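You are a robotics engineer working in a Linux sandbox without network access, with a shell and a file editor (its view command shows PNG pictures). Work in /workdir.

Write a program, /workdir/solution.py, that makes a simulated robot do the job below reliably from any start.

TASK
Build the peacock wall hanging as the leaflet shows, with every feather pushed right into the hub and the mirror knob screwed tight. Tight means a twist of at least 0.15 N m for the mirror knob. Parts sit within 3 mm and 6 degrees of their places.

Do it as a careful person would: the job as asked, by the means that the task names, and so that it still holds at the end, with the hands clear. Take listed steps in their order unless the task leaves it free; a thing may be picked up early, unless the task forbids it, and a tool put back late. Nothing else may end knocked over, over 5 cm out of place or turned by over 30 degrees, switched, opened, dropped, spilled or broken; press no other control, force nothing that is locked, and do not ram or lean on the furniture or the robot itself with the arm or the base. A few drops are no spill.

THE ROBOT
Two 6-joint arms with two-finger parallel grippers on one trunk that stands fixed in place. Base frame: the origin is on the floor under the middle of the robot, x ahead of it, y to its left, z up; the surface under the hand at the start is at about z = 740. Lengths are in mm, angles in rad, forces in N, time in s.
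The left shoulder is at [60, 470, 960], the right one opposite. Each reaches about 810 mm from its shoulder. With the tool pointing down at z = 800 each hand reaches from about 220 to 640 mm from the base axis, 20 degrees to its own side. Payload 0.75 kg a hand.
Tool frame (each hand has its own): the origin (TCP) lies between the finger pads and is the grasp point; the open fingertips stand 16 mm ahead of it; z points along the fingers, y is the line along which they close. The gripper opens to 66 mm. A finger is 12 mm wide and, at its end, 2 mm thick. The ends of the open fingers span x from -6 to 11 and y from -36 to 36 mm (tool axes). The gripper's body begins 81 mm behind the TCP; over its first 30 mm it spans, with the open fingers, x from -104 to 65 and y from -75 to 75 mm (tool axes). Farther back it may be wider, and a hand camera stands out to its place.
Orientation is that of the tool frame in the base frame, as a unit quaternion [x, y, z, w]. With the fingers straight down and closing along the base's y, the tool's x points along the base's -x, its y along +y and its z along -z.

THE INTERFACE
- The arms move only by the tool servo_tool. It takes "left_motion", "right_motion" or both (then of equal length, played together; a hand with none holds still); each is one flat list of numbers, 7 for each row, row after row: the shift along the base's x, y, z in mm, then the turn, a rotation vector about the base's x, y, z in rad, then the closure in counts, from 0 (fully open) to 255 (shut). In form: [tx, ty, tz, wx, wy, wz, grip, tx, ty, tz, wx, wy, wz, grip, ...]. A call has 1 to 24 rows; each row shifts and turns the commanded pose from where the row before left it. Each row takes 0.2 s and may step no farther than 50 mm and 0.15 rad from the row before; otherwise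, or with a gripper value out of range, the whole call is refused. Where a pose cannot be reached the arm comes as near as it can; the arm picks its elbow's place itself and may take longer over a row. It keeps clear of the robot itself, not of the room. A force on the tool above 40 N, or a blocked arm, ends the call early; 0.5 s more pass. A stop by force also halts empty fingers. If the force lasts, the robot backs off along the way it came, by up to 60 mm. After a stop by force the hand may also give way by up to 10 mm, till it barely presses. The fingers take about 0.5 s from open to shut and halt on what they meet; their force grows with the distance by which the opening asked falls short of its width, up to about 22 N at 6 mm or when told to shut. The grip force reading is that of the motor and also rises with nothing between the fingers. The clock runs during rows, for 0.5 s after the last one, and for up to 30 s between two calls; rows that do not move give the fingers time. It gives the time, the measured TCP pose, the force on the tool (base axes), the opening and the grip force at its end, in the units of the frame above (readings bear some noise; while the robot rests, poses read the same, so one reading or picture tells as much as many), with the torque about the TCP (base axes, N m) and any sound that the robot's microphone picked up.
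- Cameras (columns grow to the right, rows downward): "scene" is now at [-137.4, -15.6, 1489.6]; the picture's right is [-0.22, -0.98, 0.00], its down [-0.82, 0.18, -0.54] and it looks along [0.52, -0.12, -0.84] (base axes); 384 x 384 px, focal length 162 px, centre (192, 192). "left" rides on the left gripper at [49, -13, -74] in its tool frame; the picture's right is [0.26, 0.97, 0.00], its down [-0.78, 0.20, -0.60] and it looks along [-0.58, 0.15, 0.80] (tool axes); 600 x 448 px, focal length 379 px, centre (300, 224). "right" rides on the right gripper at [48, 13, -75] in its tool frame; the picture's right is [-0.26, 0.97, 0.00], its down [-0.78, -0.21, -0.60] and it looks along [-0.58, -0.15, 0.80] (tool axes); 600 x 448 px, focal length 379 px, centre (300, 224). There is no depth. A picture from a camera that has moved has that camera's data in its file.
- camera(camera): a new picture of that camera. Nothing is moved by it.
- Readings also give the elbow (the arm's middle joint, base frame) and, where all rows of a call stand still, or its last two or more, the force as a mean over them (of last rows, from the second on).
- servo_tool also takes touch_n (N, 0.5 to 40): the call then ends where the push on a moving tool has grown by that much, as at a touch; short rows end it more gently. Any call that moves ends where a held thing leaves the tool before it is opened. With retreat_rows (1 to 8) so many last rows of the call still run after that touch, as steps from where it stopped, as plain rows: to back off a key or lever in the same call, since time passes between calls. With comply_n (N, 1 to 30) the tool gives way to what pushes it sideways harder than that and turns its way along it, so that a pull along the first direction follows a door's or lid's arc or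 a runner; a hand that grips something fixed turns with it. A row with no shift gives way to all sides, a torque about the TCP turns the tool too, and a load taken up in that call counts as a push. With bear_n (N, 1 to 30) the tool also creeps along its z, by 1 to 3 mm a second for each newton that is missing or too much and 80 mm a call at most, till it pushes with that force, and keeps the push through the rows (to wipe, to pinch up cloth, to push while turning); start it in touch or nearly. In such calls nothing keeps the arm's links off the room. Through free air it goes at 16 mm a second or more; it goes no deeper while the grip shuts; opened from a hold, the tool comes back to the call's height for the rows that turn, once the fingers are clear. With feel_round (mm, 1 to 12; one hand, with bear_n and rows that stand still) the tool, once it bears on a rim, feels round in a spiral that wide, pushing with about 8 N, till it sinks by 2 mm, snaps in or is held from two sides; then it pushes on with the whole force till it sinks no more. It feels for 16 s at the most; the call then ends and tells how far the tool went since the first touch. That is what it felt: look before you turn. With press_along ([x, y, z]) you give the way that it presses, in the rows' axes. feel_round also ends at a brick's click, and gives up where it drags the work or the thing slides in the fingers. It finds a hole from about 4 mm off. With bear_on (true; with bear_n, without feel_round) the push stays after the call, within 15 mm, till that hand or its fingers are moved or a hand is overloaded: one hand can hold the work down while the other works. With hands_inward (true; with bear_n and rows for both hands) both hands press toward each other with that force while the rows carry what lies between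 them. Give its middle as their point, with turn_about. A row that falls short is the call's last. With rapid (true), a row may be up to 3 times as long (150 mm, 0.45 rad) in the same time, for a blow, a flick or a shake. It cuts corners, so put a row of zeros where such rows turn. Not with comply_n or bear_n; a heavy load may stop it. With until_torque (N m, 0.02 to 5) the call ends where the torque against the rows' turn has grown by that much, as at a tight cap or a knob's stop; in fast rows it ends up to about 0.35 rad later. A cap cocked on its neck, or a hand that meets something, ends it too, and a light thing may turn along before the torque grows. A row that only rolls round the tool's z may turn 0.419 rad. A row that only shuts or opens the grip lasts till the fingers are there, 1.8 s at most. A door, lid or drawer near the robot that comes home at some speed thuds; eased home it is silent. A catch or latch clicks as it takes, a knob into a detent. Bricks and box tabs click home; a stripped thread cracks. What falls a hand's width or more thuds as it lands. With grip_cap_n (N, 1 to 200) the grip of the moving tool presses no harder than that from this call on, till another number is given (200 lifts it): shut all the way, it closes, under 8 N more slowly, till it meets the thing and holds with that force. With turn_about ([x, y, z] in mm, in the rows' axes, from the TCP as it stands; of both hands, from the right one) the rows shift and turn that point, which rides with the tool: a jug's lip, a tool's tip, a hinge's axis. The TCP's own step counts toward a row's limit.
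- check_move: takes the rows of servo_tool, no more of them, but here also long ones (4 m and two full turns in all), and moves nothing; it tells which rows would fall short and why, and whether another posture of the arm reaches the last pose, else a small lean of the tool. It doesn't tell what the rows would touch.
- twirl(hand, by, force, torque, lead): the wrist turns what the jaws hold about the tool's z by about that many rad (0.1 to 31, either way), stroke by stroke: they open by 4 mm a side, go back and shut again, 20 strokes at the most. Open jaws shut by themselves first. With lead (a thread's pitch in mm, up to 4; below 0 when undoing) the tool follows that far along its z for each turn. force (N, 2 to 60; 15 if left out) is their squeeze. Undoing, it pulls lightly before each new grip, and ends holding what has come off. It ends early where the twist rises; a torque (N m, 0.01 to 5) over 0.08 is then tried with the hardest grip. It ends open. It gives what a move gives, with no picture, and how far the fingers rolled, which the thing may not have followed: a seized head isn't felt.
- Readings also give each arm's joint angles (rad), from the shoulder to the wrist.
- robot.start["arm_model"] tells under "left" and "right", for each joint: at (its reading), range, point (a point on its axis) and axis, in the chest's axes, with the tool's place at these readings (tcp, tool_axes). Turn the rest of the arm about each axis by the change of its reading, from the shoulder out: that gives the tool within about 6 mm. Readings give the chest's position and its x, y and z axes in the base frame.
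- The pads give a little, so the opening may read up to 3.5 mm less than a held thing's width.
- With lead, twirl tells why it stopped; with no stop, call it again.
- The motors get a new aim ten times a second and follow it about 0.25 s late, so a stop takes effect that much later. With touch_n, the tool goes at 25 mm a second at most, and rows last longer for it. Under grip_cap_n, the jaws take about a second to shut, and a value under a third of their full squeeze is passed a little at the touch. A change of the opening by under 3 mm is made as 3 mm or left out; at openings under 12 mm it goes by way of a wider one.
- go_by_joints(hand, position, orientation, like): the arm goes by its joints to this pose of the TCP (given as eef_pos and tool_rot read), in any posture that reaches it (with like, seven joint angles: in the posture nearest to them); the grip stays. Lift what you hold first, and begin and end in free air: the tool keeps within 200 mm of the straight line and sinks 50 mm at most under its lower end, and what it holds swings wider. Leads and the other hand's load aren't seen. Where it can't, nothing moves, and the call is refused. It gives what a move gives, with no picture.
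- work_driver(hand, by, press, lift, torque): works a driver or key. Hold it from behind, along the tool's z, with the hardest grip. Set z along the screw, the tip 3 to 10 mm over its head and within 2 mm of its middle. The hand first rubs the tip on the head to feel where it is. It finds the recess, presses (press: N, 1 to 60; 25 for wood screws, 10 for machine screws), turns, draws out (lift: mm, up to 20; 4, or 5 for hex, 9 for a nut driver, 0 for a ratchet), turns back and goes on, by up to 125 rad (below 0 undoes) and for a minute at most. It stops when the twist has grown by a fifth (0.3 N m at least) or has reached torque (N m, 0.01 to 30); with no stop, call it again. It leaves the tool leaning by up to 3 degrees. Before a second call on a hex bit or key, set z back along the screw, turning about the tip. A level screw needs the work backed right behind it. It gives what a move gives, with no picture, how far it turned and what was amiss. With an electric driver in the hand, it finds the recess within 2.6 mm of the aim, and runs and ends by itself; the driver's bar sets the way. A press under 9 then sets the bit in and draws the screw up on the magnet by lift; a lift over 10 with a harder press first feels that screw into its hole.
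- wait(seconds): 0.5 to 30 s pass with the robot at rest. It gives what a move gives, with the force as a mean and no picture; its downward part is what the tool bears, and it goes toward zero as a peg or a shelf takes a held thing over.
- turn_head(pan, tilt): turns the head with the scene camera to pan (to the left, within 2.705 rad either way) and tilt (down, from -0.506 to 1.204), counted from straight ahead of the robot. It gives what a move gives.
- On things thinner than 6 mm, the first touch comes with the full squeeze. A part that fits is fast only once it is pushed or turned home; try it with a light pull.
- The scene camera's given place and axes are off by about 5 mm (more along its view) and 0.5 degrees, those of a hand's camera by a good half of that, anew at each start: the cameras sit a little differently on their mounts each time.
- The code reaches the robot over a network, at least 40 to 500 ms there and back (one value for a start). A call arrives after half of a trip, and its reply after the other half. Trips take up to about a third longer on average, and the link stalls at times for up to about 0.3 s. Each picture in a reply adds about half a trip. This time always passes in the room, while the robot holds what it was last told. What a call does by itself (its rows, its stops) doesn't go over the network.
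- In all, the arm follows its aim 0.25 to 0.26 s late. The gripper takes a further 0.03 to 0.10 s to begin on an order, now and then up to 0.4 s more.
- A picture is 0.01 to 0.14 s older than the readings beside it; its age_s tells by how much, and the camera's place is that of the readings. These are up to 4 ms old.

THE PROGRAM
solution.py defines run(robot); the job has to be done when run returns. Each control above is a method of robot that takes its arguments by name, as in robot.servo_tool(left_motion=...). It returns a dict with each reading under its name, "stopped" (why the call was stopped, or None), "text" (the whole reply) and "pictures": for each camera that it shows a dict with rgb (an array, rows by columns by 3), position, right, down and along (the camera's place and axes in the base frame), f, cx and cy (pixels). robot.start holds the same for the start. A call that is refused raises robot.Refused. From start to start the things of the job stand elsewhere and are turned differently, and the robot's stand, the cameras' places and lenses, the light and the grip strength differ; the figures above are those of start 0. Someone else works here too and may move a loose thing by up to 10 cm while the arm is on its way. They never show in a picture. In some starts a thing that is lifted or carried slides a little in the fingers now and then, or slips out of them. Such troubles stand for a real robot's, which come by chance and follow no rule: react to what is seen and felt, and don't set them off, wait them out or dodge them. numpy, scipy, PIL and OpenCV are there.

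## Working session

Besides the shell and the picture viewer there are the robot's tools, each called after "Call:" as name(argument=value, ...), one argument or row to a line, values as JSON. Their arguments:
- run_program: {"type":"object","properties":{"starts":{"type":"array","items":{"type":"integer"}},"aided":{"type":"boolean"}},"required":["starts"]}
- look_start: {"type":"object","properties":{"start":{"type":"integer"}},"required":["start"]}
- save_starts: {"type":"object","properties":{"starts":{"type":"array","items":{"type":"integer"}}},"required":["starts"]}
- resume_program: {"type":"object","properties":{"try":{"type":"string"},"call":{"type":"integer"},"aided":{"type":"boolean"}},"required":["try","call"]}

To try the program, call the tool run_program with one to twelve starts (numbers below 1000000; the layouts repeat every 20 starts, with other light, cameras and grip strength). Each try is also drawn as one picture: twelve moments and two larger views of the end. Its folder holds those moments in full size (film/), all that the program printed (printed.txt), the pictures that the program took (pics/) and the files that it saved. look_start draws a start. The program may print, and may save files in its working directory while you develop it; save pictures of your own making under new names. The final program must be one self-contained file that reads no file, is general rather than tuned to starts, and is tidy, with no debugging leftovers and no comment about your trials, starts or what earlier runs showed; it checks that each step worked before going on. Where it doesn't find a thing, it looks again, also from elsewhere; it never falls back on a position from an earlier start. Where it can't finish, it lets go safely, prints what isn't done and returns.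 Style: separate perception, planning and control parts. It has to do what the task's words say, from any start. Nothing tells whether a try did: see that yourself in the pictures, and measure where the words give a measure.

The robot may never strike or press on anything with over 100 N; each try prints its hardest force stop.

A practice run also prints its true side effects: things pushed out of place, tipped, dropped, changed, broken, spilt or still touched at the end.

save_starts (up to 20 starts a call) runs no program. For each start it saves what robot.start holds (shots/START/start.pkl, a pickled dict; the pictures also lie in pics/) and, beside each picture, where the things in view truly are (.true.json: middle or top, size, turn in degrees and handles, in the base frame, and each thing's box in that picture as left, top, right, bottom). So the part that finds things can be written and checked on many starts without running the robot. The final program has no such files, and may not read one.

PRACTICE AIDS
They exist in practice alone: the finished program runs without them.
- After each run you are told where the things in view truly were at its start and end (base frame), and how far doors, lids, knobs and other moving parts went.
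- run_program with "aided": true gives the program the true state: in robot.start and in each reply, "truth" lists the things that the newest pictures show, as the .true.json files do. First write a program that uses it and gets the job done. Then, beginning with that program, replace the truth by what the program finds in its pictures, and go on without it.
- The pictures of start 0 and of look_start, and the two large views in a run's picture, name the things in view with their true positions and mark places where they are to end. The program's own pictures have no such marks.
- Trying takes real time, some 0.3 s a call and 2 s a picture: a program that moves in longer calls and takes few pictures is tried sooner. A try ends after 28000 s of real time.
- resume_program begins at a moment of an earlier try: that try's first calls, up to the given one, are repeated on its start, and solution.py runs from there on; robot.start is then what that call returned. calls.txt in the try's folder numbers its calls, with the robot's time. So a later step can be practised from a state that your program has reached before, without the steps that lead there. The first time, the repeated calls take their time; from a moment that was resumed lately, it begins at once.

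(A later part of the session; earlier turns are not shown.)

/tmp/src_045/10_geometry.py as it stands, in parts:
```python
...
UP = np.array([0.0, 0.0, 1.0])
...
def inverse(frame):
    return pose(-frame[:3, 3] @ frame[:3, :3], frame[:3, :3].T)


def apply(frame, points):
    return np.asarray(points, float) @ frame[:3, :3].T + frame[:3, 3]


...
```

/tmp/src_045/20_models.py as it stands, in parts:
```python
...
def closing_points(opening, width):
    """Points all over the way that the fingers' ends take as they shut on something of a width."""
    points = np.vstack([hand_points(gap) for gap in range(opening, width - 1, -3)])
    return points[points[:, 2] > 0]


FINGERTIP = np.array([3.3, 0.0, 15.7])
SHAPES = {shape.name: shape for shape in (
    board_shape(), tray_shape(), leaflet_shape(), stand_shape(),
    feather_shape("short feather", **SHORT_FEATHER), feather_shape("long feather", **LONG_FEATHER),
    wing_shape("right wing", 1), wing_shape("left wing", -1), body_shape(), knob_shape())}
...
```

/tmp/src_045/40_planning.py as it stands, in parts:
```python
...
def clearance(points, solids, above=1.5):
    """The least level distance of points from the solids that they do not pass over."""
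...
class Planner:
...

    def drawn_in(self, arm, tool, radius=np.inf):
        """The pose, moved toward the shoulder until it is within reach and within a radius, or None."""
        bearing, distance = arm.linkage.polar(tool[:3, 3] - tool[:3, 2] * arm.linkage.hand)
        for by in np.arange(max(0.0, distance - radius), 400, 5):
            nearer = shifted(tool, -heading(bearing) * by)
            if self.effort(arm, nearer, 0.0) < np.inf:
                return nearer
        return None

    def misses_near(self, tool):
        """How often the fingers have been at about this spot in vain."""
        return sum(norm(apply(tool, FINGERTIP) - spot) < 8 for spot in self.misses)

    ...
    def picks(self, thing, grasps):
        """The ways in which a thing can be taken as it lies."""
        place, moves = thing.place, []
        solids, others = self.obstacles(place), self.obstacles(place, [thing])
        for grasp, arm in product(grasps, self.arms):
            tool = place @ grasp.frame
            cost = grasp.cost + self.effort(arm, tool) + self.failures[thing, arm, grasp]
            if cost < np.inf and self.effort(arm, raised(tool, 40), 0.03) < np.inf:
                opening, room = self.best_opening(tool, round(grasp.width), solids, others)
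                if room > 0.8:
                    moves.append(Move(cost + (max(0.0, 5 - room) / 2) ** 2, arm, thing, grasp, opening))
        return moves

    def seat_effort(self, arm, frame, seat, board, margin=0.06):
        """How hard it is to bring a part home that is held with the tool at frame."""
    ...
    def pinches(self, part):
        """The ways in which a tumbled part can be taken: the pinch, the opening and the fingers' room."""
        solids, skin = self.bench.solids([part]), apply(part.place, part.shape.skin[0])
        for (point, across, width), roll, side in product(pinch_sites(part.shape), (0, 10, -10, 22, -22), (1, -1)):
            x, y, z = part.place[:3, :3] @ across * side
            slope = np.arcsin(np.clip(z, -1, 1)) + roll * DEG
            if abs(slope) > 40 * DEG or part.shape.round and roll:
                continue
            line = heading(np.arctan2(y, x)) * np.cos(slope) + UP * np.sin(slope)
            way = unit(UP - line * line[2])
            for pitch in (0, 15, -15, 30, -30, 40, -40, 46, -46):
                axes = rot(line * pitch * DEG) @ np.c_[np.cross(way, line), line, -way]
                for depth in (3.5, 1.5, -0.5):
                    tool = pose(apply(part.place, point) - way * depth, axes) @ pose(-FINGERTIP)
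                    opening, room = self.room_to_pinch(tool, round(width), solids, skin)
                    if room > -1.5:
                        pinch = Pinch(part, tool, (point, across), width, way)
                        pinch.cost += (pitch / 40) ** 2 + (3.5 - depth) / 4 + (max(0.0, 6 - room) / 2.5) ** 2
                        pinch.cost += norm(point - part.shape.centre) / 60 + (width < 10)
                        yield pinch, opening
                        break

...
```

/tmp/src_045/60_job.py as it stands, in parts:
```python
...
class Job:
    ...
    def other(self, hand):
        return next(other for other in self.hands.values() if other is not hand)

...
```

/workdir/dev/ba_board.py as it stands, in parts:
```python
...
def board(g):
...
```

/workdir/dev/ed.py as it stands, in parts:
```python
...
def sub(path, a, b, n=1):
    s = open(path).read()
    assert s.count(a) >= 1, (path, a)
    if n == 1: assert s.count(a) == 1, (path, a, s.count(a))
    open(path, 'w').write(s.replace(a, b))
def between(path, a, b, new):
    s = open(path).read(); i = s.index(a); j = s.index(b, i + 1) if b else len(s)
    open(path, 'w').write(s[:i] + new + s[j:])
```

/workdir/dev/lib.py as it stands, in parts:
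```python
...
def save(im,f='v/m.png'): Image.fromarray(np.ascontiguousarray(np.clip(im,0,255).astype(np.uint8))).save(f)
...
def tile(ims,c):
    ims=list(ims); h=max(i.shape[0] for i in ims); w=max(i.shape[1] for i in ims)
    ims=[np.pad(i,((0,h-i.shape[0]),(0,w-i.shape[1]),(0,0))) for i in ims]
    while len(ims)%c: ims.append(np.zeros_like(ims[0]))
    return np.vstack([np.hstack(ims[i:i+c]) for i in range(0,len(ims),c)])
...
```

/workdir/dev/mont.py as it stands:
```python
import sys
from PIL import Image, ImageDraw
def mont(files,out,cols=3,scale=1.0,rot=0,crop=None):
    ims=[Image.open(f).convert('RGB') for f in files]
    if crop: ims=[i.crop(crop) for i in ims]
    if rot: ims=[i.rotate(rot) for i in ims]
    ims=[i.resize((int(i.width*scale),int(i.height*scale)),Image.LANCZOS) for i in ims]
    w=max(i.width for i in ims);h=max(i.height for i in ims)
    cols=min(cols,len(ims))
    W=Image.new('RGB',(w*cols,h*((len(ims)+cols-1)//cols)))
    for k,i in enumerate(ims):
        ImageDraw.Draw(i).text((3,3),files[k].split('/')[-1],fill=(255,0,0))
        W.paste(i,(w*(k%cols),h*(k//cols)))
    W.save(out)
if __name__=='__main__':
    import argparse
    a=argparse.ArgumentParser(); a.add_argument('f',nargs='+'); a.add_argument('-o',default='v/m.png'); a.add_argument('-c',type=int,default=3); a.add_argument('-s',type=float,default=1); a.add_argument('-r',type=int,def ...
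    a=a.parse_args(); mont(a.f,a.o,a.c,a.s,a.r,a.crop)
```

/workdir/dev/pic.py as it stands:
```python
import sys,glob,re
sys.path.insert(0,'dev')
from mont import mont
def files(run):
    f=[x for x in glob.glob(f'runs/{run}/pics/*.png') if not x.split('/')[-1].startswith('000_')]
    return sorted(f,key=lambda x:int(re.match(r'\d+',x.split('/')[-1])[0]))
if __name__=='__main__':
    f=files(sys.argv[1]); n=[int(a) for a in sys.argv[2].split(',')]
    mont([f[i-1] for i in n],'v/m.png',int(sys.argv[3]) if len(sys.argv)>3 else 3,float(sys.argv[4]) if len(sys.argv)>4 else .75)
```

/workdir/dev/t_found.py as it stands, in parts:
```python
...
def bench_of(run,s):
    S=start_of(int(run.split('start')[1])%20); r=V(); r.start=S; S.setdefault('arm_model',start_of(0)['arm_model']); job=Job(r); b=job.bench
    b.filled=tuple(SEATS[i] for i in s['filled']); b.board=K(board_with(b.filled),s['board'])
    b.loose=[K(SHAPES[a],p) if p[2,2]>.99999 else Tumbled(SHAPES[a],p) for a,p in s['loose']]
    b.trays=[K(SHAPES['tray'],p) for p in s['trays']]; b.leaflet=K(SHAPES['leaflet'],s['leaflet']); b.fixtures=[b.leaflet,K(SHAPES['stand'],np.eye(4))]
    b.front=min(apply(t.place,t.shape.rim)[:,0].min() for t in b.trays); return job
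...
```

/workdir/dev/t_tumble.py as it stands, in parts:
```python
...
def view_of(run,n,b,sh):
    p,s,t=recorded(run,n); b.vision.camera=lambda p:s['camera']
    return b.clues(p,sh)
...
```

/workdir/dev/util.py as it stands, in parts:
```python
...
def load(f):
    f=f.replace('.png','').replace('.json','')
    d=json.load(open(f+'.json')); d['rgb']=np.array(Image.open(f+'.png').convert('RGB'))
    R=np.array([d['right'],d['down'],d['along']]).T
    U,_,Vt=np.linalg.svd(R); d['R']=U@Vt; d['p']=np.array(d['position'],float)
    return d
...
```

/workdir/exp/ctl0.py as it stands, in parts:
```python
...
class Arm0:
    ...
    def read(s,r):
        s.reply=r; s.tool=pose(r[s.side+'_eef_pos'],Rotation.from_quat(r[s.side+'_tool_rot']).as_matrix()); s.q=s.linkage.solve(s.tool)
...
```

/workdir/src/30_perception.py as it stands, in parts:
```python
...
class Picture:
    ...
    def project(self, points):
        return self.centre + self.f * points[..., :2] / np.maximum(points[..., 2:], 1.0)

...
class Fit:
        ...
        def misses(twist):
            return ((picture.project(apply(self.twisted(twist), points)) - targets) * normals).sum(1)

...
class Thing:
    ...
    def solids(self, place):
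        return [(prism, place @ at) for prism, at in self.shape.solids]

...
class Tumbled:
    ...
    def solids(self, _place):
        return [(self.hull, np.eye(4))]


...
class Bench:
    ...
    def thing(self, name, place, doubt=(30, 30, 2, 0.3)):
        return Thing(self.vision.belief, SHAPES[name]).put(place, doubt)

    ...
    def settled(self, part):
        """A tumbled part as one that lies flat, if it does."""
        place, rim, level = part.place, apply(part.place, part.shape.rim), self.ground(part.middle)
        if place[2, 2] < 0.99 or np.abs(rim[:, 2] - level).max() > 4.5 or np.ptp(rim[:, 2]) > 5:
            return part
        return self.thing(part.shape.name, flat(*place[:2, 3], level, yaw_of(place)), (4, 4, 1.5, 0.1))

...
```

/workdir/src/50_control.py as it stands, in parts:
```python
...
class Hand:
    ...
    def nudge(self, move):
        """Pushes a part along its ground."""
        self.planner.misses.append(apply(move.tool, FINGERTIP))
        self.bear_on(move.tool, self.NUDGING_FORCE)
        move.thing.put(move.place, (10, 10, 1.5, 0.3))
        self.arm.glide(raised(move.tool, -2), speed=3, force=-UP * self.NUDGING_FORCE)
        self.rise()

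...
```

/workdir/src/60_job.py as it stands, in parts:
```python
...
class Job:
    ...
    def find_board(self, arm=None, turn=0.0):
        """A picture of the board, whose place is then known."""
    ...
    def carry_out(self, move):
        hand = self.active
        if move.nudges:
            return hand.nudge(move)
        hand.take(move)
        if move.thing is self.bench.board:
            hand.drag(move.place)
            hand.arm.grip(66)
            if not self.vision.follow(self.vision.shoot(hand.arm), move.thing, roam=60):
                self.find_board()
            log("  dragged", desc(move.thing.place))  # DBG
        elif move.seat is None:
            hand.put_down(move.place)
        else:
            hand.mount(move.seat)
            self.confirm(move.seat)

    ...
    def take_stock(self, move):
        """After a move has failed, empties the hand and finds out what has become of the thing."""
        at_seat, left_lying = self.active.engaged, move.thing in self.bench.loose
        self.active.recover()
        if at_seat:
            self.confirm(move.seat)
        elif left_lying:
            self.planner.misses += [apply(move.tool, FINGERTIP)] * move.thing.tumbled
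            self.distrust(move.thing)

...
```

View /workdir/v/m.png

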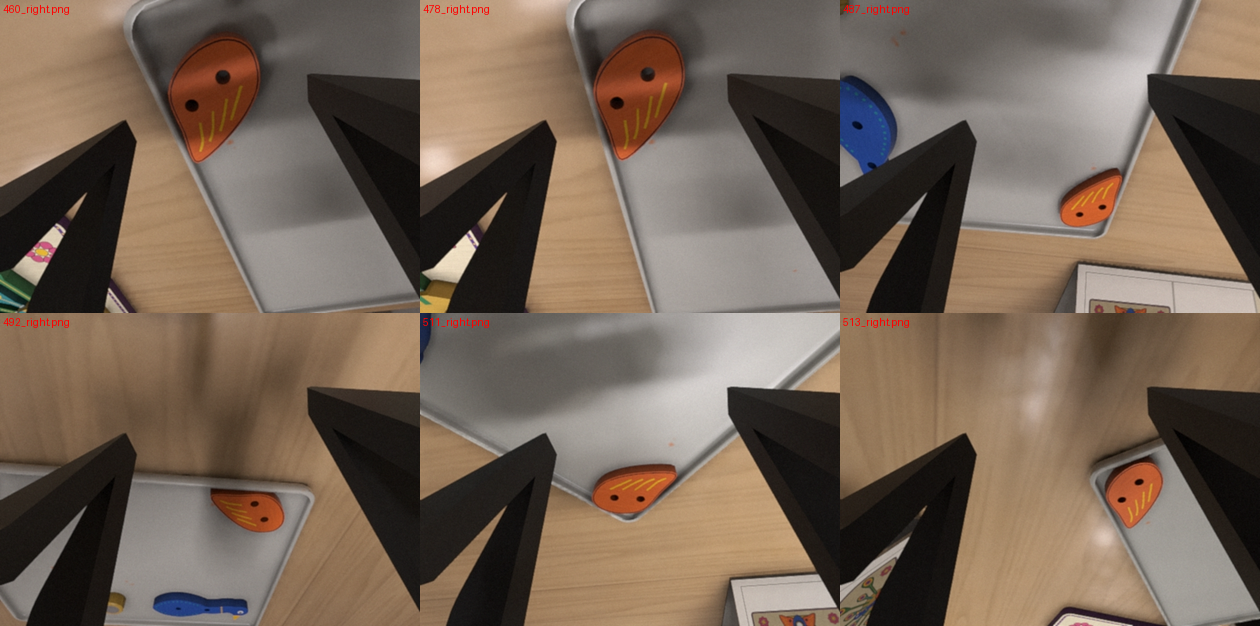

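```bash
cd /workdir; cat dev/rp.py; cat exp/mid.py; grep -n "tray " runs/053_start2219/log.txt | cut -c1-90 | awk 'NR%3==0' | head -50
```

```text
exec(open('dev/lib.py').read())
import io, zlib, base64, re
sys.path.insert(0,'dev')
from pic import files
def st(v): return '[%.1f %.1f %.1f | %.1f %.1f %.1f]' % (*v[:3], *(v[3:] / DEG))
def gd(g): return 'w%.0f lean(%.0f %.0f)' % (g.width, *np.degrees(np.arcsin(g.frame[:2, 2])))
_CALLS=[0,0]
_d=open('exp/dbg.py').read(); exec(_d[_d.index('def _names'):_d.index('_SHOTS = {}')])
def states(run): return sorted(int(re.findall(r'\d+',f)[-1]) for f in glob.glob(f'runs/{run}/state_*.bin'))
def job_at(run,call): return _load(open(f'runs/{run}/state_{max(s for s in states(run) if s<=call)}.bin').read(),None)
def shot(run,n,job,opening=66):
    f=files(run)[n-1]; side='left' if 'left' in f else 'right'; arm=[a for a in job.hands if a.side==side][0]
    S=start_of(int(run.split('start')[1])%20); p=Picture(loadpic(f)); p.arm=arm
    given=inverse(arm.linkage.forward(joints_of(S[side+'_joint angles'])))@Picture(S['pictures'][side]).read_pose
    p.joints=arm.linkage.solve(p.read_pose@inverse(given)); blockf(p,job.vision.mounts[arm],opening); return p
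def recorded(run,n):
    """picture n with the recorded camera, board, load"""
    T,S=pickle.load(open(f'runs/{run}/truth.pkl','rb')); s=S[n]; p=Picture(loadpic(files(run)[n-1])); blockf(p,s['mount'],s['opening'])
    if s['load']: p.solids=[(pr,inverse(s['mount'])@s['held']@at) for pr,at in SHAPES[s['load']].solids]
    return p,s,T.get(n)


def _prep(self):
    self.persist(self.survey)
    surveyed = self.bench.board.middle
    for seat in SEATS[:globals().get("FILLED", 12)]: self.bench.mark(seat, True)
    for arm in self.hands: self.persist(self.calibrate, arm)
    self.bench.realign((surveyed - self.bench.board.middle) * (1, 1, 0))
    self.bench.last_seen[KNOB_SEAT.shape] = apply(self.bench.board.place, np.r_[STUD, 45])
    self.drags = 0
    if "experiment" in globals(): experiment(self)
Job.prepare = _prep
_search = TopView.search
def _se(self, shape, count, step=8 * DEG):
    if shape.name == "board" and self.cell == 5.0 and len(self.rgb) == 272:
        t = next(t for n in sorted(_TRUTH)[::-1] for t in _TRUTH[n] if "board" in t["name"])
        return [(0.7, t["centre"][0] + 8, t["centre"][1], t["yaw"] * DEG)]
    return _search(self, shape, count, step)
TopView.search = _se
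101:  28/012     tray 121 166 [485.3 322.2 738.0 | 0.0 0.0 3.4]
158:  34/015     tray 77 90 [484.5 322.0 738.3 | 0.0 0.0 3.5]
286: 118/037     tray 39 43 [487.9 -354.9 740.5 | 0.0 0.0 3.4]
422: 197/063     tray 54 54 [481.4 323.1 738.3 | 0.0 0.0 2.9]
513: 255/083     tray 77 91 [484.5 323.7 738.3 | 0.0 0.0 3.4]
538: 259/085     tray 90 92 [483.5 323.3 738.3 | 0.0 0.0 3.4]
584: 265/088     tray 61 67 [483.2 324.1 738.5 | 0.0 0.0 3.4]
849: 433/136     tray 55 64 [487.8 -361.6 740.4 | 0.0 0.0 3.4]
1000: 501/156     tray 75 82 [483.2 -357.8 740.8 | 0.0 0.0 3.0]
1261: 612/198     tray 46 54 [488.1 -358.9 740.8 | 0.0 0.0 3.2]
```

```bash
cd /workdir; cat > /tmp/e1.py <<'EOF'
exec(open('dev/ed.py').read())
sub(L, '''    def drawn_in(self, arm, tool, radius=np.inf):''', '''    def meets_rim(self, tool, opening, width, room):
        """Fingers that shut on a tray's rim would carry the tray off."""
        rims = [tray.solids(tray.place)[1] for tray in self.bench.trays]
        return clearance(apply(tool, closing_points(opening, round(width))), rims) < room

    def drawn_in(self, arm, tool, radius=np.inf):''')
sub(L, '''                if room > 0.8:
''', '''                if room > 0.8 and not self.meets_rim(tool, opening, grasp.width, 1.5 + 5 * self.misses_near(tool)):
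''')
sub(L, '''                    if room > -1.5:
''', '''                    if room > -1.5 and not self.meets_rim(tool, opening, width, 4):
''')
sub(J, '''                return move
        parts = [part for part in bench.loose if not''', '''                return move
        bench.loose = [bench.settled(part) if part.tumbled else part for part in bench.loose]
        parts = [part for part in bench.loose if not''')
sub(J, '''            self.planner.misses += [apply(move.tool, FINGERTIP)] * move.thing.tumbled
''', '''            self.planner.misses.append(apply(move.tool, FINGERTIP))
''')
sub(J, '''        self.find_board()
        for part in self.bench.loose:
            if part.tumbled or''', '''        self.planner.misses.clear()
        self.find_board()
        for part in self.bench.loose:
            if part.tumbled or''')
EOF
python3 /tmp/e1.py; cat dev/t_plan2.py; sed -n 296,318p src/40_planning.py; grep -n "class Clues" -A75 src/30_perception.py
```

```text
import os
exec(open('dev/lay.py').read().split("if __name__")[0])
_put=Thing.put; Thing.put=lambda s,p,d=(1,1,1,.01): _put(s,p,d)
VERB=len(sys.argv)>2
def log(*a): print(*a) if VERB else None
class FakeArm:
    def __init__(s,S,side,R): s.side=side; s.linkage=Linkage(S,side); s.offsets=R.normal(size=6)*(.012,.01,.01,.03,.025,.035); s.joints=np.zeros(6)
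for seed in eval(sys.argv[1]):
    s=seed%20; R=np.random.default_rng(seed)
    S=start_of(s); arms=[FakeArm(S,h,R) for h in('left','right')]; V=Vision(None,arms); B=Bench(V); t0=time.time()
    assert B.survey(Picture(S['pictures']['scene'])); wings=['right wing','left wing']; sv=B.board.middle
    for t in truths(s):
        if 'board' in t['name']: B.board.put(truth_pose(t)[1])
    B.realign((sv-B.board.middle)*(1,1,0))
    for t in truths(s):
        if 'tray' in t['name']: B.trays[0 if 'long' in t['name'] else 1].put(flat(*t['centre'][:2],740,t['yaw']*DEG+np.pi/2)); continue
        n,T=truth_pose(t,wings.pop() if 'wing' in t['name'] else None)
        if n!='board': B.loose.append(B.thing(n,T))
    if not B.parts(SHAPES['knob']): B.loose.append(B.thing('knob',shifted(B.parts(SHAPES['body'])[0].place,(-100,0,0))))
    P=Planner(B,arms); out=[]; drags=8
    def jolt(sh,yaw,by=np.zeros(3)):
        old=B.board.place; B.board.put(shifted(old@flat(*R.normal(size=2)*sh,0,R.normal()*yaw*DEG),by))
        for p in B.loose:
            if p.place[2,3]>748: p.put(B.board.place@inverse(old)@p.place)
    def displace(p):
        for _ in range(50):
            T=shifted(p.place,heading(R.uniform(0,6.3))*R.uniform(40,100))@flat(0,0,0,R.normal()*0.5); rim=apply(T,p.shape.rim); lv=B.ground(rim[0])
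            hi=[(a,f) for a,f in B.solids([p]) if f[2,3]+a.top>lv+3]
            if rim[:,0].min()>B.front-20 and rim[:,0].min()<max(720,apply(p.place,p.shape.rim)[:,0].min()) and abs(rim[:,1]).max()<620 and all(B.ground(q)==lv for q in rim) and lv<749 and clearance(rim-UP*50,hi)>4:
                p.put(flat(*T[:2,3],lv,yaw_of(T))); return
    for p in R.choice(B.loose,2): displace(p)
    steps=list(LEAFLET_STEPS.values())+['knob','refit','refit']
    for seats in steps:
        if seats=='knob':
            for it in range(6):
                if P.knob_plan(B.board.place): out.append('K'); jolt(8,4); break
                m=P.board_move([KNOB_SEAT])
                if m is None: out.append('STUCK-knob'); break
                out.append('D'); jolt(2,1.5,(m.place-m.thing.place)[:3,3])
            continue
        if seats=='refit':
            seats=[SEATS[R.integers(9)]]; B.mark(seats[0],False); by=R.choice([3,8,22]); out.append('F%d+%d'%(SEATS.index(seats[0]),by))
            B.loose.append(B.thing(seats[0].shape.name,B.board.place@seats[0].before(by)))
        for it in range(25):
            op=[x for x in seats if x not in B.filled]
            if not op: break
            parts=[p for p in B.loose if any(p.shape is x.shape for x in op)]
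            m=P.board_move(SEATS) if drags and not B.filled else None
            drags=drags-1 if m else 0
            m=m or (P.board_move(op) if P.overhang()>22 else None) or P.next_move(parts,op) or P.board_move(op,parts)
            if m is None or it==24:
                out.append('STUCK' if m is None else 'LOOP')
                print('  board',B.board.place[:3,3].round(),round(yaw_of(B.board.place)/DEG),'leaflet',B.leaflet.place[:3,3].round(),'front',round(B.front),[SEATS.index(x) for x in op],[(p.middle.round(),round(yaw_of(p.place)/DEG),len(P.picks(p,GRASPS[p.shape.name]))) for p in parts],P.board_cost(B.board.place,op))
                if VERB and os.path.exists('/tmp/dbg1.py'): exec(open('/tmp/dbg1.py').read())
                for x in op: B.mark(x,True)
                for p in parts: B.loose.remove(p)
                break
            if m.thing is B.board: out.append('D%s%s'%(m.arm.side[0],(m.place-m.thing.place)[:2,3].round().astype(int).tolist())); jolt(3,1.5,(m.place-m.thing.place)[:3,3])
            elif m.seat:
                out.append('%s%.0f'%(m.arm.side[0],m.cost)); B.loose.remove(m.thing); B.mark(m.seat,True)
                jolt(1,0.5,-(B.board.place@m.seat.place)[:3,0]*R.uniform(0,4)*m.seat.slides)
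            elif m.nudges: out.append('N%s'%(m.arm.side[0])); m.thing.put(m.place)
            else: out.append('R%s'%(m.arm.side[0])); m.thing.put(m.place@flat(*R.normal(size=2)*2,0,R.normal()*0.03))
        out.append('|')
    print(seed,' '.join(out).replace(', ',','),'oh%.0f'%P.overhang(),'%.0fs'%(time.time()-t0),flush=True)
        solids = self.bench.board.solids(np.eye(4))[1:]
        return clearance(apply(seat.place @ grasp.frame, hand_points(round(grasp.width) + 6)), solids) > 1.5

    def direct_moves(self, part, seats):
        """For each seat, the best way to take a part straight there, or None."""
        board = self.bench.board.place
        picks = self.picks(part, [grasp for grasp in GRASPS[part.shape.name] if grasp.final])
        best = []
        for seat in seats:
            moves = [Move(pick.cost + self.mounting_cost(pick.arm, pick.grasp, seat, board),
                          pick.arm, part, pick.grasp, pick.opening, seat) for pick in picks if seat.shape is part.shape]
            best.append(next((move for move in sorted(moves, key=lambda move: move.cost)
                              if move.cost < np.inf and self.fits_at_seat(move.grasp, seat)), None))
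        return best

    def refit_move(self, part, seat):
        """The best way to press home a part that is in its seat; as that guides it, any grasp will do."""
        moves = [move for move in self.picks(part, GRASPS[part.shape.name]) if self.fits_at_seat(move.grasp, seat)]
        for move in moves:
            move.seat, home = seat, self.bench.board.place @ seat.before(-1) @ move.grasp.frame
            move.cost += self.effort(move.arm, home) + 3 * (not move.grasp.final)
        return cheapest(move for move in moves if move.cost < np.inf)

212:class Clues:
213-    """For each colour of a part, how much more each pixel looks like it than like what is known to be there.
214-
215-    The last map is that of the part's walls, which in the shade show less by their colour than by being dark.
216-    """
217-    SHRINK = 2
218-
219-    def __init__(self, picture, camera, shape, grounds, known):
220-        """grounds and known list shapes with their poses; the first patch of a ground hides the table."""
221-        self.picture, self.camera, self.shape = picture, camera, shape
222-        rgb = cv2.resize(picture.rgb, None, fx=1 / self.SHRINK, fy=1 / self.SHRINK, interpolation=cv2.INTER_AREA)
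223-        seen, unlike, light = tint(rgb), {}, np.uint8(rgb.mean(2))
224-        for colour in COLOURS:
225-            wanted = tint(COLOURS[colour])
226-            depth = np.clip(np.tensordot(wanted, seen, 1) / (wanted @ wanted + 1e-6), 0.7, 1.3)
227-            unlike[colour] = np.linalg.norm(seen - depth * wanted[:, None, None], axis=0)
228-        usual = np.min([unlike[colour] for colour in ("wood", "cream", "grey")], 0)
229-        bare = np.ones(usual.shape, bool)
230-        for ground, place in grounds:
231-            colour, outline = ground.patches[0]
232-            inner = self.region(apply(place, outline), cv2.erode, 15)
233-            usual = np.where(inner, unlike[colour], usual)
234-            bare &= inner | ~self.region(apply(place, outline), cv2.dilate, 21)
235-        for other, place in known:
236-            for (colour, outline), below in product(other.patches, (0, 5, 10)):
237-                region = self.region(apply(place, outline) - UP * below, cv2.dilate, 7)
238-                np.minimum(usual, unlike[colour], out=usual, where=region)
239-                bare &= ~region | (colour == "cream")
240-        gains = np.clip(np.minimum(usual, 0.5) - np.array(list(unlike.values())), -0.25, 0.25) * 4
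241-        dark = np.clip((0.75 - (light + 4.0) / (cv2.medianBlur(light, 21) + 4.0)) / 0.3, 0, 1)
242-        plain = gains[list(COLOURS).index(shape.colour)]
243-        gains = np.r_[gains, [np.maximum(plain, np.minimum(plain + 1.6 * dark, np.where(bare, 1, 0))).clip(-0.6)]]
244-        gains[:, picture.blocked[::self.SHRINK, ::self.SHRINK] > 0] = 0
245-        self.gains = np.pad(np.float32(gains), ((0, 0), (1, 1), (1, 1)))
246-
247-    def region(self, outline, reshape, by):
248-        """The pixels within an outline on the table."""
249-        mask = np.zeros(self.picture.blocked[::self.SHRINK, ::self.SHRINK].shape, np.uint8)
250-        points = apply(inverse(self.camera), outline)
251-        if points[:, 2].max() > 20:
252-            points[:, 2] = np.maximum(points[:, 2], 20)
253-            cv2.fillPoly(mask, [np.int32(self.picture.project(points) / self.SHRINK)], 1)
254-        return reshape(mask, np.ones((by, by), np.uint8)) > 0
255-
256-    def gain(self, points, colours):
257-        """At points in the camera's frame, from -1 to 1, and 0 where nothing shows."""
258-        pixels = np.clip(self.picture.project(points) / self.SHRINK + 1, 0, np.array(self.gains.shape[:0:-1]) - 1)
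259-        return self.gains[(colours, *np.moveaxis(pixels.astype(int), -1, 0)[::-1])]
260-
261-    def trace(self, points):
262-        """How much there is of the part's walls or back at points over the table."""
263-        points = apply(inverse(self.camera), points)
264-        return self.gain(points, -1).clip(0) + 0.4 * self.gain(points, list(COLOURS).index(self.shape.back)).clip(0)
265-
266-    def support(self, places):
267-        """For each of many poses of the part, the area in square mm that it would explain."""
268-        points, areas, colours = self.shape.skin
269-        frames = inverse(self.camera) @ places
270-        turns = frames[:, :3, :3].transpose(0, 2, 1)
271-        rays = points @ turns + frames[:, None, :3, 3]
272-        facing = np.maximum(-np.einsum("npk,npk->np", areas @ turns, rays), 0)
273-        distance = np.median(rays[:, 0, 2])
274-        return (facing * distance ** 2 / np.maximum(rays[..., 2], 40) ** 3 * self.gain(rays, colours)).sum(1)
275-
276-
277-def find_tumbled(views, shape, spots, ceiling):
278-    """The pose of a part, lying any way up near some spots, that explains the most of several views; and how much.
279-
280-    Its lowest point is no higher than ceiling.
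281-    """
282-    random, count, brood = np.random.default_rng(0), 6000, 480
283-
284-    def poses(turns, centres):
285-        places = np.tile(np.eye(4), (len(centres), 1, 1))
286-        places[:, :3, :3], places[:, :3, 3] = turns.as_matrix(), centres - turns.apply(shape.centre)
287-        lowest = (places[:, 2, :3] @ shape.corners.T).min(1)
```

```bash
cd /workdir; cat dev/t_cock.py; grep -n "EXAMINED\|traces\|PRINT\|MOVE" runs/052_start3332/log.txt | cut -c1-170 | head -20; ls runs/052_start3332; ls dev
```

```text
exec(open('dev/rp.py').read())
import time
def trial(p, s, tilts, step, doubt):
    p.solids = []
    board = max((Fit(p, board_with(tuple(SEATS[:12])), inverse(s['camera']) @ shifted(s['board'], (x, y, 0)), (8, 8, 3, .02, .02, .05), (20, 12, 8, 5, 3, 2.5)) for x, y in ((0, 0), (8, 0), (-8, 0), (0, 8), (0, -8))), key=lambda f: f.matched).frame
    p.solids = [(prism, board @ at) for prism, at in board_with(tuple(SEATS[:12])).solids]
    seat = KNOB_SEAT
    fits = [Fit(p, seat.shape, board @ seat.before(back), (0.6, 0.6, 4, 0.03, 0.03, 0.03)) for back in (0, 5, 10, 15)]
    up = max(fits, key=lambda f: f.matched)
    cocked = [seat.before(6) @ pose(heading((yaw - 90) * DEG) * off, rot(heading(yaw * DEG) * t * DEG)) for t, off in tilts for yaw in range(0, 360, step)]
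    fits = [Fit(p, seat.shape, board @ place, doubt) for place in cocked]
    f = max(fits, key=lambda f: f.matched); pl = s['camera'] @ f.frame; b = inverse(board) @ f.frame
    return 'up %2d/%2d | %2d/%2d tilt %2.0f dir %4.0f c %s' % (up.matched, up.expected, f.matched, f.expected, np.arccos(pl[2, 2]) / DEG, np.arctan2(b[1, 2], b[0, 2]) / DEG, (apply(b, seat.shape.centre) - np.r_[STUD, 0]).round(1))
run = sys.argv[1]
T, S = pickle.load(open(f'runs/{run}/truth.pkl', 'rb'))
for n in eval(sys.argv[2]):
    if n not in S or S[n]['board'] is None: continue
    p, s, t = recorded(run, n)
    k = [x for x in t or [] if 'knob' in x['name']]
    t0 = time.time()
    print(n, k and k[0]['tilt'], trial(p, s, ((14, 0),), 60, (2, 2, 3, .12, .12, .03)), '||', trial(p, s, ((14, 0), (28, 4)), 40, (2, 2, 3, .1, .1, .03))[11:], '%.1f' % (time.time() - t0))
41:  32/014   EXAMINED knob area -0 tilt 156 [432.0 -148.0 808.3 | -14.8 -170.2 -36.0] 11.0 790.0
57:  34/015     traces knob 359 [[ 389. -121.  750.]]
62:  43/018   EXAMINED knob area 0 tilt 153 [366.1 34.2 787.1 | -127.5 -86.6 -10.5] 12.0 769.0
78:  46/019     traces knob 311 [[420. -91. 750.]]
82:  52/022   EXAMINED knob area 6 tilt 149 [369.0 -122.9 808.9 | -125.9 -81.3 -12.9] 14.0 790.0
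100:  54/023     traces knob 303 [[ 392. -120.  750.]]
104:  61/026   EXAMINED knob area 62 tilt 90 [384.5 -8.6 795.2 | 114.7 -53.3 127.4] 27.0 782.0
117:  63/027     traces knob 217 [[402. -93. 750.]]
121:  70/030   EXAMINED knob area 20 tilt 37 [466.1 -30.6 747.2 | -25.0 35.5 111.3] 16.0 739.0
127:  73/031     traces knob 0 [[245.  70. 750.]]
131:  75/032     traces knob 1 [[423. 238. 750.]]
148:  78/033     traces knob 0 [[ 550. -130.  750.]]
164:  80/034     traces knob 0 [[ 550. -330.  750.]]
176:  83/035     traces knob 0 [[550.  70. 750.]]
181:  86/036     traces knob 133 [[ 281. -353.  750.]]
185:  93/039   EXAMINED knob area -81 tilt 26 [175.7 -522.8 744.9 | 27.3 9.2 -88.7] 12.0 739.0
189:  95/040     traces knob 0 [[ 360. -530.  750.]]
194:  98/041     traces knob 0 [[245. 270. 750.]]
198: 100/042     traces knob 0 [[360. 270. 750.]]
203: 103/043     traces knob 0 [[ 550. -530.  750.]]
calls.txt
film
film.png
found.pkl
log.txt
pics
printed.txt
solution.py
state_225.bin
state_247.bin
state_25.bin
state_263.bin
state_279.bin
state_295.bin
state_315.bin
state_343.bin
state_527.bin
truth.pkl
an_a.pkl
an_a.py
an_a2.py
an_a3.py
an_b.py
an_d.py
an_e.py
ba_board.py
ba_fing.py
ba_parts.py
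base.py
board_ba.pkl
cols.py
e1.py
e2.py
e3.py
e4.py
ed.py
edge0.py
edge_t.py
keep.pkl
kin.py
kn.sh
kt.py
last.py
lay.py
lg.sh
lib.py
mont.py
mv.sh
parts.pkl
pic.py
picc.py
rp.py
samples.py
t1.py
t2.py
t_cock.py
t_det.py
t_det2.py
t_fing.py
t_found.py
t_front.py
t_kin.py
t_plan.py
t_plan2.py
t_scene.py
t_scene2.py
t_tray.py
t_tumble.py
util.py
ver.py
```

```bash
cd /workdir; cat dev/t_found.py; sed -n 277,330p src/30_perception.py; grep -n "def knob_shape" -A22 src/20_models.py; grep -n "def board_with" -B1 -A22 src/20_models.py; grep -n "def board_shape" -A32 src/20_models.py
```

```text
# python3 dev/t_found.py RUN:n,n,.. [RUN:..] [redo|plan] : overlays of examined poses (n = last picture number)
exec(open('dev/t_tumble.py').read().split("if __name__=='__main__':\n    S=")[0])
class V: pass
def bench_of(run,s):
    S=start_of(int(run.split('start')[1])%20); r=V(); r.start=S; S.setdefault('arm_model',start_of(0)['arm_model']); job=Job(r); b=job.bench
    b.filled=tuple(SEATS[i] for i in s['filled']); b.board=K(board_with(b.filled),s['board'])
    b.loose=[K(SHAPES[a],p) if p[2,2]>.99999 else Tumbled(SHAPES[a],p) for a,p in s['loose']]
    b.trays=[K(SHAPES['tray'],p) for p in s['trays']]; b.leaflet=K(SHAPES['leaflet'],s['leaflet']); b.fixtures=[b.leaflet,K(SHAPES['stand'],np.eye(4))]
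    b.front=min(apply(t.place,t.shape.rim)[:,0].min() for t in b.trays); return job
def cases(args):
    for a in args:
        if ':' not in a: continue
        run,ns=a.split(':'); F=pickle.load(open(f'runs/{run}/found.pkl','rb')); T,S=pickle.load(open(f'runs/{run}/truth.pkl','rb'))
        for f in F:
            if (ns=='all' and f[5]>100) or str(f[0]) in ns.split(','): yield run,S,T,f
if __name__=='__main__':
    ims=[]
    for run,S,T,(n,k,name,centre,place,area) in cases(sys.argv[1:]):
        sh=SHAPES[name]; job=bench_of(run,S[n]); views=[view_of(run,m,job.bench,sh) for m in range(n-k+1,n+1)]; old=place
        if 'redo' in sys.argv or 'plan' in sys.argv:
            part=job.bench.make_out(views,sh,centre); place,area=_FOUND[-1][4:]; job.bench.loose+=[part]*(part is not None)
        c=apply(place,sh.centre); tr=[np.array(t['centre']) for m in range(n-k+1,n+1) for t in T.get(m,[]) if name.split()[-1] in t['name'] and 'tray' not in t['name']]
        print(run[9:],n,name[:5],'area %.0f tilt %.0f (%.0f)'%(area,*np.arccos([place[2,2].clip(-1,1),old[2,2].clip(-1,1)])/DEG),min((c-t for t in tr),key=norm,default=c).round(),plan_for(job,job.bench.loose[-1]) if 'plan' in sys.argv and area>100 else '')
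        row=[overlay(v,sh,place,c) for v in views]; cv2.putText(row[0],'%s/%d'%(run[9:],n),(3,14),0,.5,(255,255,255),1); ims+=row+[row[0]*0]*(3-k)
    save(tile(ims,9 if len(ims)>18 else 6))
def find_tumbled(views, shape, spots, ceiling):
    """The pose of a part, lying any way up near some spots, that explains the most of several views; and how much.

    Its lowest point is no higher than ceiling.
    """
    random, count, brood = np.random.default_rng(0), 6000, 480

    def poses(turns, centres):
        places = np.tile(np.eye(4), (len(centres), 1, 1))
        places[:, :3, :3], places[:, :3, 3] = turns.as_matrix(), centres - turns.apply(shape.centre)
        lowest = (places[:, 2, :3] @ shape.corners.T).min(1)
        places[:, 2, 3] = np.clip(places[:, 2, 3] + lowest, TABLE_Z - 1, ceiling) - lowest
        return places

    def jiggled(places, size):
        noise = random.normal(size=(len(places), 6)) * size * random.uniform(0.1, 1, (len(places), 1)) ** 2
        turns = Rotation.from_rotvec(noise[:, 3:] / 25) * Rotation.from_matrix(places[:, :3, :3])
        return poses(turns, places[:, :3, :3] @ shape.centre + places[:, :3, 3] + noise[:, :3])

    def support(places):
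        resting = np.exp(-(np.sin(2 * np.arccos(places[:, 2, 2].clip(-1, 1))) / 0.15) ** 2)
        return np.mean([view.support(places) for view in views], 0) * (1 + resting * (0.2 if shape.round else 0.04))

    spins, yaws = random.uniform(-np.pi, np.pi, (2, count))
    slender = np.ptp(shape.outline[:, 0]) > 2 * np.ptp(shape.outline[:, 1])
    turns = Rotation.from_euler("zxz", np.c_[spins * (not slender), np.arange(count) % 4 * np.pi / 2, yaws])
    walls = random.choice(shape.rim, count) - shape.centre * (1, 1, 0)
    places = poses(turns, random.choice(spots, count) - turns.apply(walls))
    scores = support(places)
    places = places[np.concatenate([np.argsort(-scores[side::4])[:12] * 4 + side for side in range(4)])]
    for size, keep in zip(np.geomspace(10, 1.5, 40), np.geomspace(48, 3, 40).astype(int)):
        tries = np.r_[places, jiggled(np.tile(places, (brood // len(places), 1, 1)), size)]
        scores = support(tries).reshape(-1, len(places))
        best = scores.argmax(0) * len(places) + np.arange(len(places))
        places = tries[best[np.argsort(-scores.max(0))[:keep]]]
    return places[0], scores.max()


class TableMap:
    """Where the scene camera sees the table's bare wood."""

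    def __init__(self, view, tint_of_wood):
        unlike = np.linalg.norm(view.layers[1:3] - tint_of_wood[:, None, None], axis=0)
        self.view, self.wood = view, np.float32(np.clip(1.5 - unlike / 0.12, 0, 1))
        ticks = np.arange(len(self.wood)) * view.cell
        self.x, self.y = np.meshgrid(ticks + view.corner[0], ticks + view.corner[1])

    @staticmethod
    def overview(picture):
        return TopView(picture, picture.read_pose, (480, 0, TABLE_Z + 8), 680, 5.0)

    @staticmethod
    def tint_round(view, board_middle):
        cells = (ellipse(board_middle, 185, count=90) - view.corner) / view.cell
241:def knob_shape():
242-    shape = Shape("knob", "gold", "gold")
243-    shape.round, shape.holes = True, [(0, 0)]
244-    shape.add_solid(ellipse((0, 0), KNOB_RADIUS), 0, KNOB_HEIGHT)
245-    shape.add_oval((0, 0), 13.2, 13.2, KNOB_HEIGHT, "gold", "grey", count=36, wall=KNOB_HEIGHT)
246-    shape.add_oval((0, 0), 8.85, 8.85, KNOB_HEIGHT, "mirror", "gold", count=48)
247-    return shape
248-
249-
250-def board_shape():
251-    """Its origin is the hub's centre on the board's face, and y runs up the middle of the fan."""
252-    shape = Shape("board", ground="wood")
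253-    shape.look_alikes = [flat(0, 0, 0, slot_angle(slot) - slot_angle(0)) for slot in (-2, -1, 1, 2)]
254-    edge = np.r_[ellipse((0, 0), 148, end=180, count=61), [(-148, -50), (-140, -58), (140, -58), (148, -50)]]
255-    shape.add_solid(edge, -BOARD_THICKNESS, 0)
256-    shape.add_patch(edge, 0, "cream")
257-    border = np.r_[[(144.15, -48)], ellipse((0, 0), 144.2, end=180, count=91), [(-144.15, -48)]]
258-    for line in (border, [(-135, -54.33), (135, -54.33)]):
259-        shape.add_path(line, 0, "cream", "purple", step=5, width=2.5)
260-    for side in (1, -1):
261-        shape.add_patch(ellipse((111.8 * side, -25.9), 16), 0, "pink")
262-        shape.add_oval((111.8 * side, -25.9), 4.85, 4.85, 0, "yellow", "cream", count=10)
263-    hub = np.r_[ellipse((0, 0), HUB_RADIUS, end=180, count=46), [(-35.8, -39.8), (35.8, -39.8)]]
407-@cache
408:def board_with(seats):
409-    shape = SHAPES["board"]
410-    for seat in seats:
411-        shape = shape.joined(seat.shape, seat.place, firmly=not seat.slides)
412-    return shape
413-
414-
250:def board_shape():
251-    """Its origin is the hub's centre on the board's face, and y runs up the middle of the fan."""
252-    shape = Shape("board", ground="wood")
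253-    shape.look_alikes = [flat(0, 0, 0, slot_angle(slot) - slot_angle(0)) for slot in (-2, -1, 1, 2)]
254-    edge = np.r_[ellipse((0, 0), 148, end=180, count=61), [(-148, -50), (-140, -58), (140, -58), (148, -50)]]
255-    shape.add_solid(edge, -BOARD_THICKNESS, 0)
256-    shape.add_patch(edge, 0, "cream")
257-    border = np.r_[[(144.15, -48)], ellipse((0, 0), 144.2, end=180, count=91), [(-144.15, -48)]]
258-    for line in (border, [(-135, -54.33), (135, -54.33)]):
259-        shape.add_path(line, 0, "cream", "purple", step=5, width=2.5)
260-    for side in (1, -1):
261-        shape.add_patch(ellipse((111.8 * side, -25.9), 16), 0, "pink")
262-        shape.add_oval((111.8 * side, -25.9), 4.85, 4.85, 0, "yellow", "cream", count=10)
263-    hub = np.r_[ellipse((0, 0), HUB_RADIUS, end=180, count=46), [(-35.8, -39.8), (35.8, -39.8)]]
264-    shape.add_solid(hub, 0, HUB_HEIGHT)
265-    shape.add_patch(hub, HUB_HEIGHT, "gold")
266-    shape.add_path(hub[:46], HUB_HEIGHT, "gold", "cream", step=3.5, wall=np.nan)
267-    shape.add_path(np.roll(hub, -45, 0)[:4], HUB_HEIGHT, "gold", "cream", step=3.5, wall=np.nan)
268-    for slot in range(9):
269-        axes, colour = rot_z(slot_angle(slot))[:2, :2].T, "teal" if slot % 2 else "green"
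270-        for line in ([(37.5, -3.43), (50, -3.43)], [(50, 3.43), (37.5, 3.43)], [(36.05, 2.4), (36.05, -2.4)]):
271-            shape.add_path(line @ axes, HUB_HEIGHT, colour, "gold", step=2)
272-        shape.add_patch([(36, -3.4), (51.5, -3.4), (51.5, 3.4), (36, 3.4)] @ axes, HUB_HEIGHT, colour)
273-        shape.add_dots([(57, 0), (63, 0), (69, 0), (75, 0)] @ axes, 0, "cream", "dot", 1.5)
274-    pins = [(STUD, STUD_TOP), (DOWEL, DOWEL_TOP)]
275-    for centre, top in pins + [(peg * [side, 1], PEG_TOP) for peg in WING_PEGS for side in (1, -1)]:
276-        shape.add_solid(ellipse(centre, 3), HUB_HEIGHT, top)
277-    return shape
278-
279-
280-def tray_shape():
281-    shape, outer, inner = Shape("tray"), rectangle(*TRAY_HALF), rectangle(*TRAY_HALF - 5)
282-    shape.add_solid(outer, 0, TRAY_FLOOR)
```

```bash
cd /workdir; python3 dev/t_found.py 052_start3332:14,18,22,26 redo
```

```text
3332 14 knob area 112 tilt 101 (156) [-55. -25. -34.] 
3332 18 knob area 167 tilt 91 (153) [-15. 237. -26.] 
3332 22 knob area 97 tilt 77 (149) [ 150. -118.   -4.] 
3332 26 knob area 199 tilt 91 (90) [-89. -81. -16.] 
```

View /workdir/v/m.png

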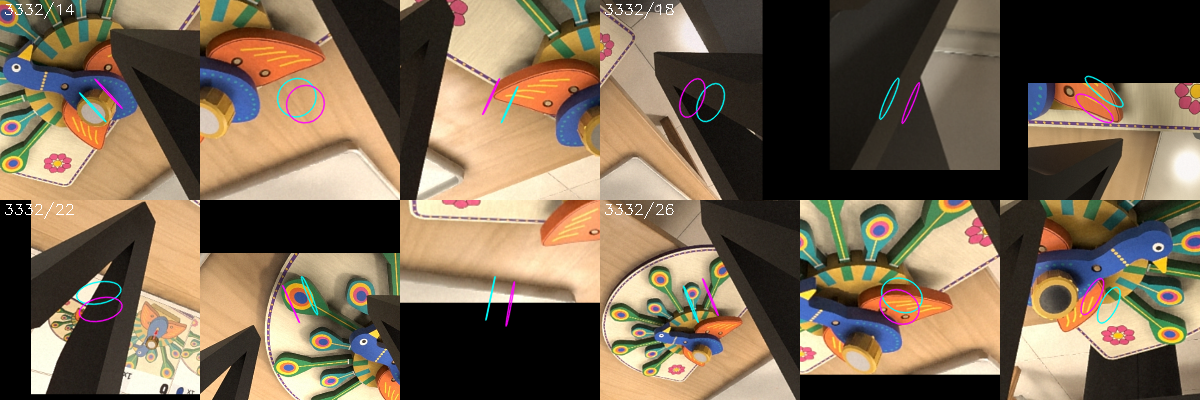

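```bash
cd /workdir; cat > /tmp/e2.py <<'EOF'
exec(open('dev/ed.py').read())
between(P, '''        for other, place in known:
            for (colour, outline), below in product(other.patches, (0, 5, 10)):''', '''        gains = np.clip(np.minimum(usual''', '''        patches = [(colour, apply(place, outline)) for other, place in known for colour, outline in other.patches]
        roof = np.zeros(usual.shape)
        for _, outline in patches:
            np.maximum(roof, outline[:, 2].min(), out=roof, where=self.region(outline, cv2.erode, 5))
        for (colour, outline), below in product(patches, (0, 5, 10)):
            region = self.region(outline - UP * below, cv2.dilate, 7)
            np.minimum(usual, unlike[colour], out=usual, where=region & (roof < outline[:, 2].max() + 12))
            bare &= ~region | (colour == "cream")
''')
EOF
python3 /tmp/e2.py; sed -n 232,246p src/30_perception.py; grep -n "def view_of" -A8 dev/t_tumble.py; grep -n "^HUB_HEIGHT\|^PART_THICKNESS\|^SEATS\|Seat(" src/20_models.py;  python3 dev/t_found.py 052_start3332:14,18,22,26 redo
```

```text
            inner = self.region(apply(place, outline), cv2.erode, 15)
            usual = np.where(inner, unlike[colour], usual)
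            bare &= inner | ~self.region(apply(place, outline), cv2.dilate, 21)
        patches = [(colour, apply(place, outline)) for other, place in known for colour, outline in other.patches]
        roof = np.zeros(usual.shape)
        for _, outline in patches:
            np.maximum(roof, outline[:, 2].min(), out=roof, where=self.region(outline, cv2.erode, 5))
        for (colour, outline), below in product(patches, (0, 5, 10)):
            region = self.region(outline - UP * below, cv2.dilate, 7)
            np.minimum(usual, unlike[colour], out=usual, where=region & (roof < outline[:, 2].max() + 12))
            bare &= ~region | (colour == "cream")
        gains = np.clip(np.minimum(usual, 0.5) - np.array(list(unlike.values())), -0.25, 0.25) * 4
        dark = np.clip((0.75 - (light + 4.0) / (cv2.medianBlur(light, 21) + 4.0)) / 0.3, 0, 1)
        plain = gains[list(COLOURS).index(shape.colour)]
        gains = np.r_[gains, [np.maximum(plain, np.minimum(plain + 1.6 * dark, np.where(bare, 1, 0))).clip(-0.6)]]
11:def view_of(run,n,b,sh):
12-    p,s,t=recorded(run,n); b.vision.camera=lambda p:s['camera']
13-    return b.clues(p,sh)
14-def overlay(v,shape,place,c,size=200,what=None):
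15-    p=v.picture; q=apply(inverse(v.camera),c); uv=p.project(q); r=int(70*p.f/q[2]); k=size/2/r
16-    M=np.array([[k,0,size/2-uv[0]*k],[0,k,size/2-uv[1]*k]])
17-    src=p.rgb if what is None else np.dstack([cv2.resize(v.gains[list(COLOURS).index(what) if what!='wall' else -1,1:-1,1:-1],None,fx=2,fy=2)*127+127]*3)
18-    im=cv2.warpAffine(src,M,(size,size),flags=cv2.INTER_LINEAR).clip(0,255).astype(np.uint8)
19-    for z,col in ((0,(0,255,255)),(shape.middle[2],(255,0,255))):
24:PART_THICKNESS = 10.0
26:HUB_HEIGHT = 14.6
393:    return [Seat(name, flat(0, 0, 0, slot_angle(slot)) @ flat(SLOT_END, 0)) for slot in slots]
399:    "the wings": [Seat(name, flat(0, 0, HUB_HEIGHT), [WING_PEGS.mean(0) * (side, 1)], [PEG_TOP])
401:    "the body": [Seat("body", flat(0, 0, HUB_HEIGHT + PART_THICKNESS), [STUD, DOWEL], [STUD_TOP, DOWEL_TOP])],
402:    "the mirror knob": [Seat("knob", flat(*STUD, HUB_HEIGHT + 2 * PART_THICKNESS), [(0, 0)], [STUD_TOP])]}
403:SEATS = [seat for seats in LEAFLET_STEPS.values() for seat in seats]
3332 14 knob area 102 tilt 90 (156) [ 60.  22. -41.] 
3332 18 knob area 167 tilt 91 (153) [-15. 237. -26.] 
3332 22 knob area 70 tilt 113 (149) [ 52. -53. -39.] 
3332 26 knob area 211 tilt 90 (90) [-84. -28. -39.] 
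```

View /workdir/v/m.png

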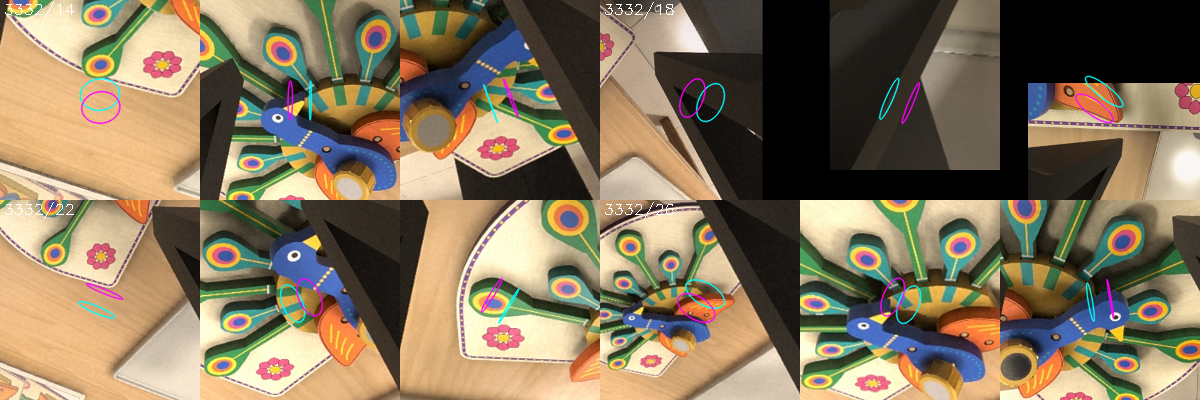

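```bash
cd /workdir; cat dev/pic.py | head -20; ls runs/052_start3332/pics | grep png | head -20; cat > /tmp/t1.py <<'EOF'
import sys; sys.argv=['x']
exec(open('dev/t_found.py').read().split("if __name__=='__main__':\n    ims")[0])
run='052_start3332'; T,S=pickle.load(open(f'runs/{run}/truth.pkl','rb')); ims=[]
for n in (12,13,14):
    job=bench_of(run,S[n]); sh=SHAPES['knob']; v=view_of(run,n,job.bench,sh)
    im=v.picture.rgb.astype(np.uint8).copy()
    for c,o in job.bench.board.shape.patches:
        cv2.polylines(im,[np.int32(v.picture.project(apply(inverse(v.camera)@job.bench.board.place,o)))],True,(255,255,255),1)
    g=cv2.resize(v.gains[-1,1:-1,1:-1],None,fx=2,fy=2)*127+127
    ims+=[im,np.dstack([g]*3).astype(np.uint8)]
save(tile([cv2.resize(i,None,fx=.75,fy=.75) for i in ims[::2]+ims[1::2]],3))
EOF
python3 /tmp/t1.py
```

```text
import sys,glob,re
sys.path.insert(0,'dev')
from mont import mont
def files(run):
    f=[x for x in glob.glob(f'runs/{run}/pics/*.png') if not x.split('/')[-1].startswith('000_')]
    return sorted(f,key=lambda x:int(re.match(r'\d+',x.split('/')[-1])[0]))
if __name__=='__main__':
    f=files(sys.argv[1]); n=[int(a) for a in sys.argv[2].split(',')]
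    mont([f[i-1] for i in n],'v/m.png',int(sys.argv[3]) if len(sys.argv)>3 else 3,float(sys.argv[4]) if len(sys.argv)>4 else .75)
1000_right.png
1003_left.png
1005_left.png
1008_right.png
1011_left.png
1015_right.png
1017_right.png
1021_right.png
1024_right.png
1029_right.png
1031_right.png
1033_right.png
1037_right.png
1040_right.png
1045_right.png
1047_right.png
1049_right.png
1051_right.png
1053_right.png
1055_right.png
```

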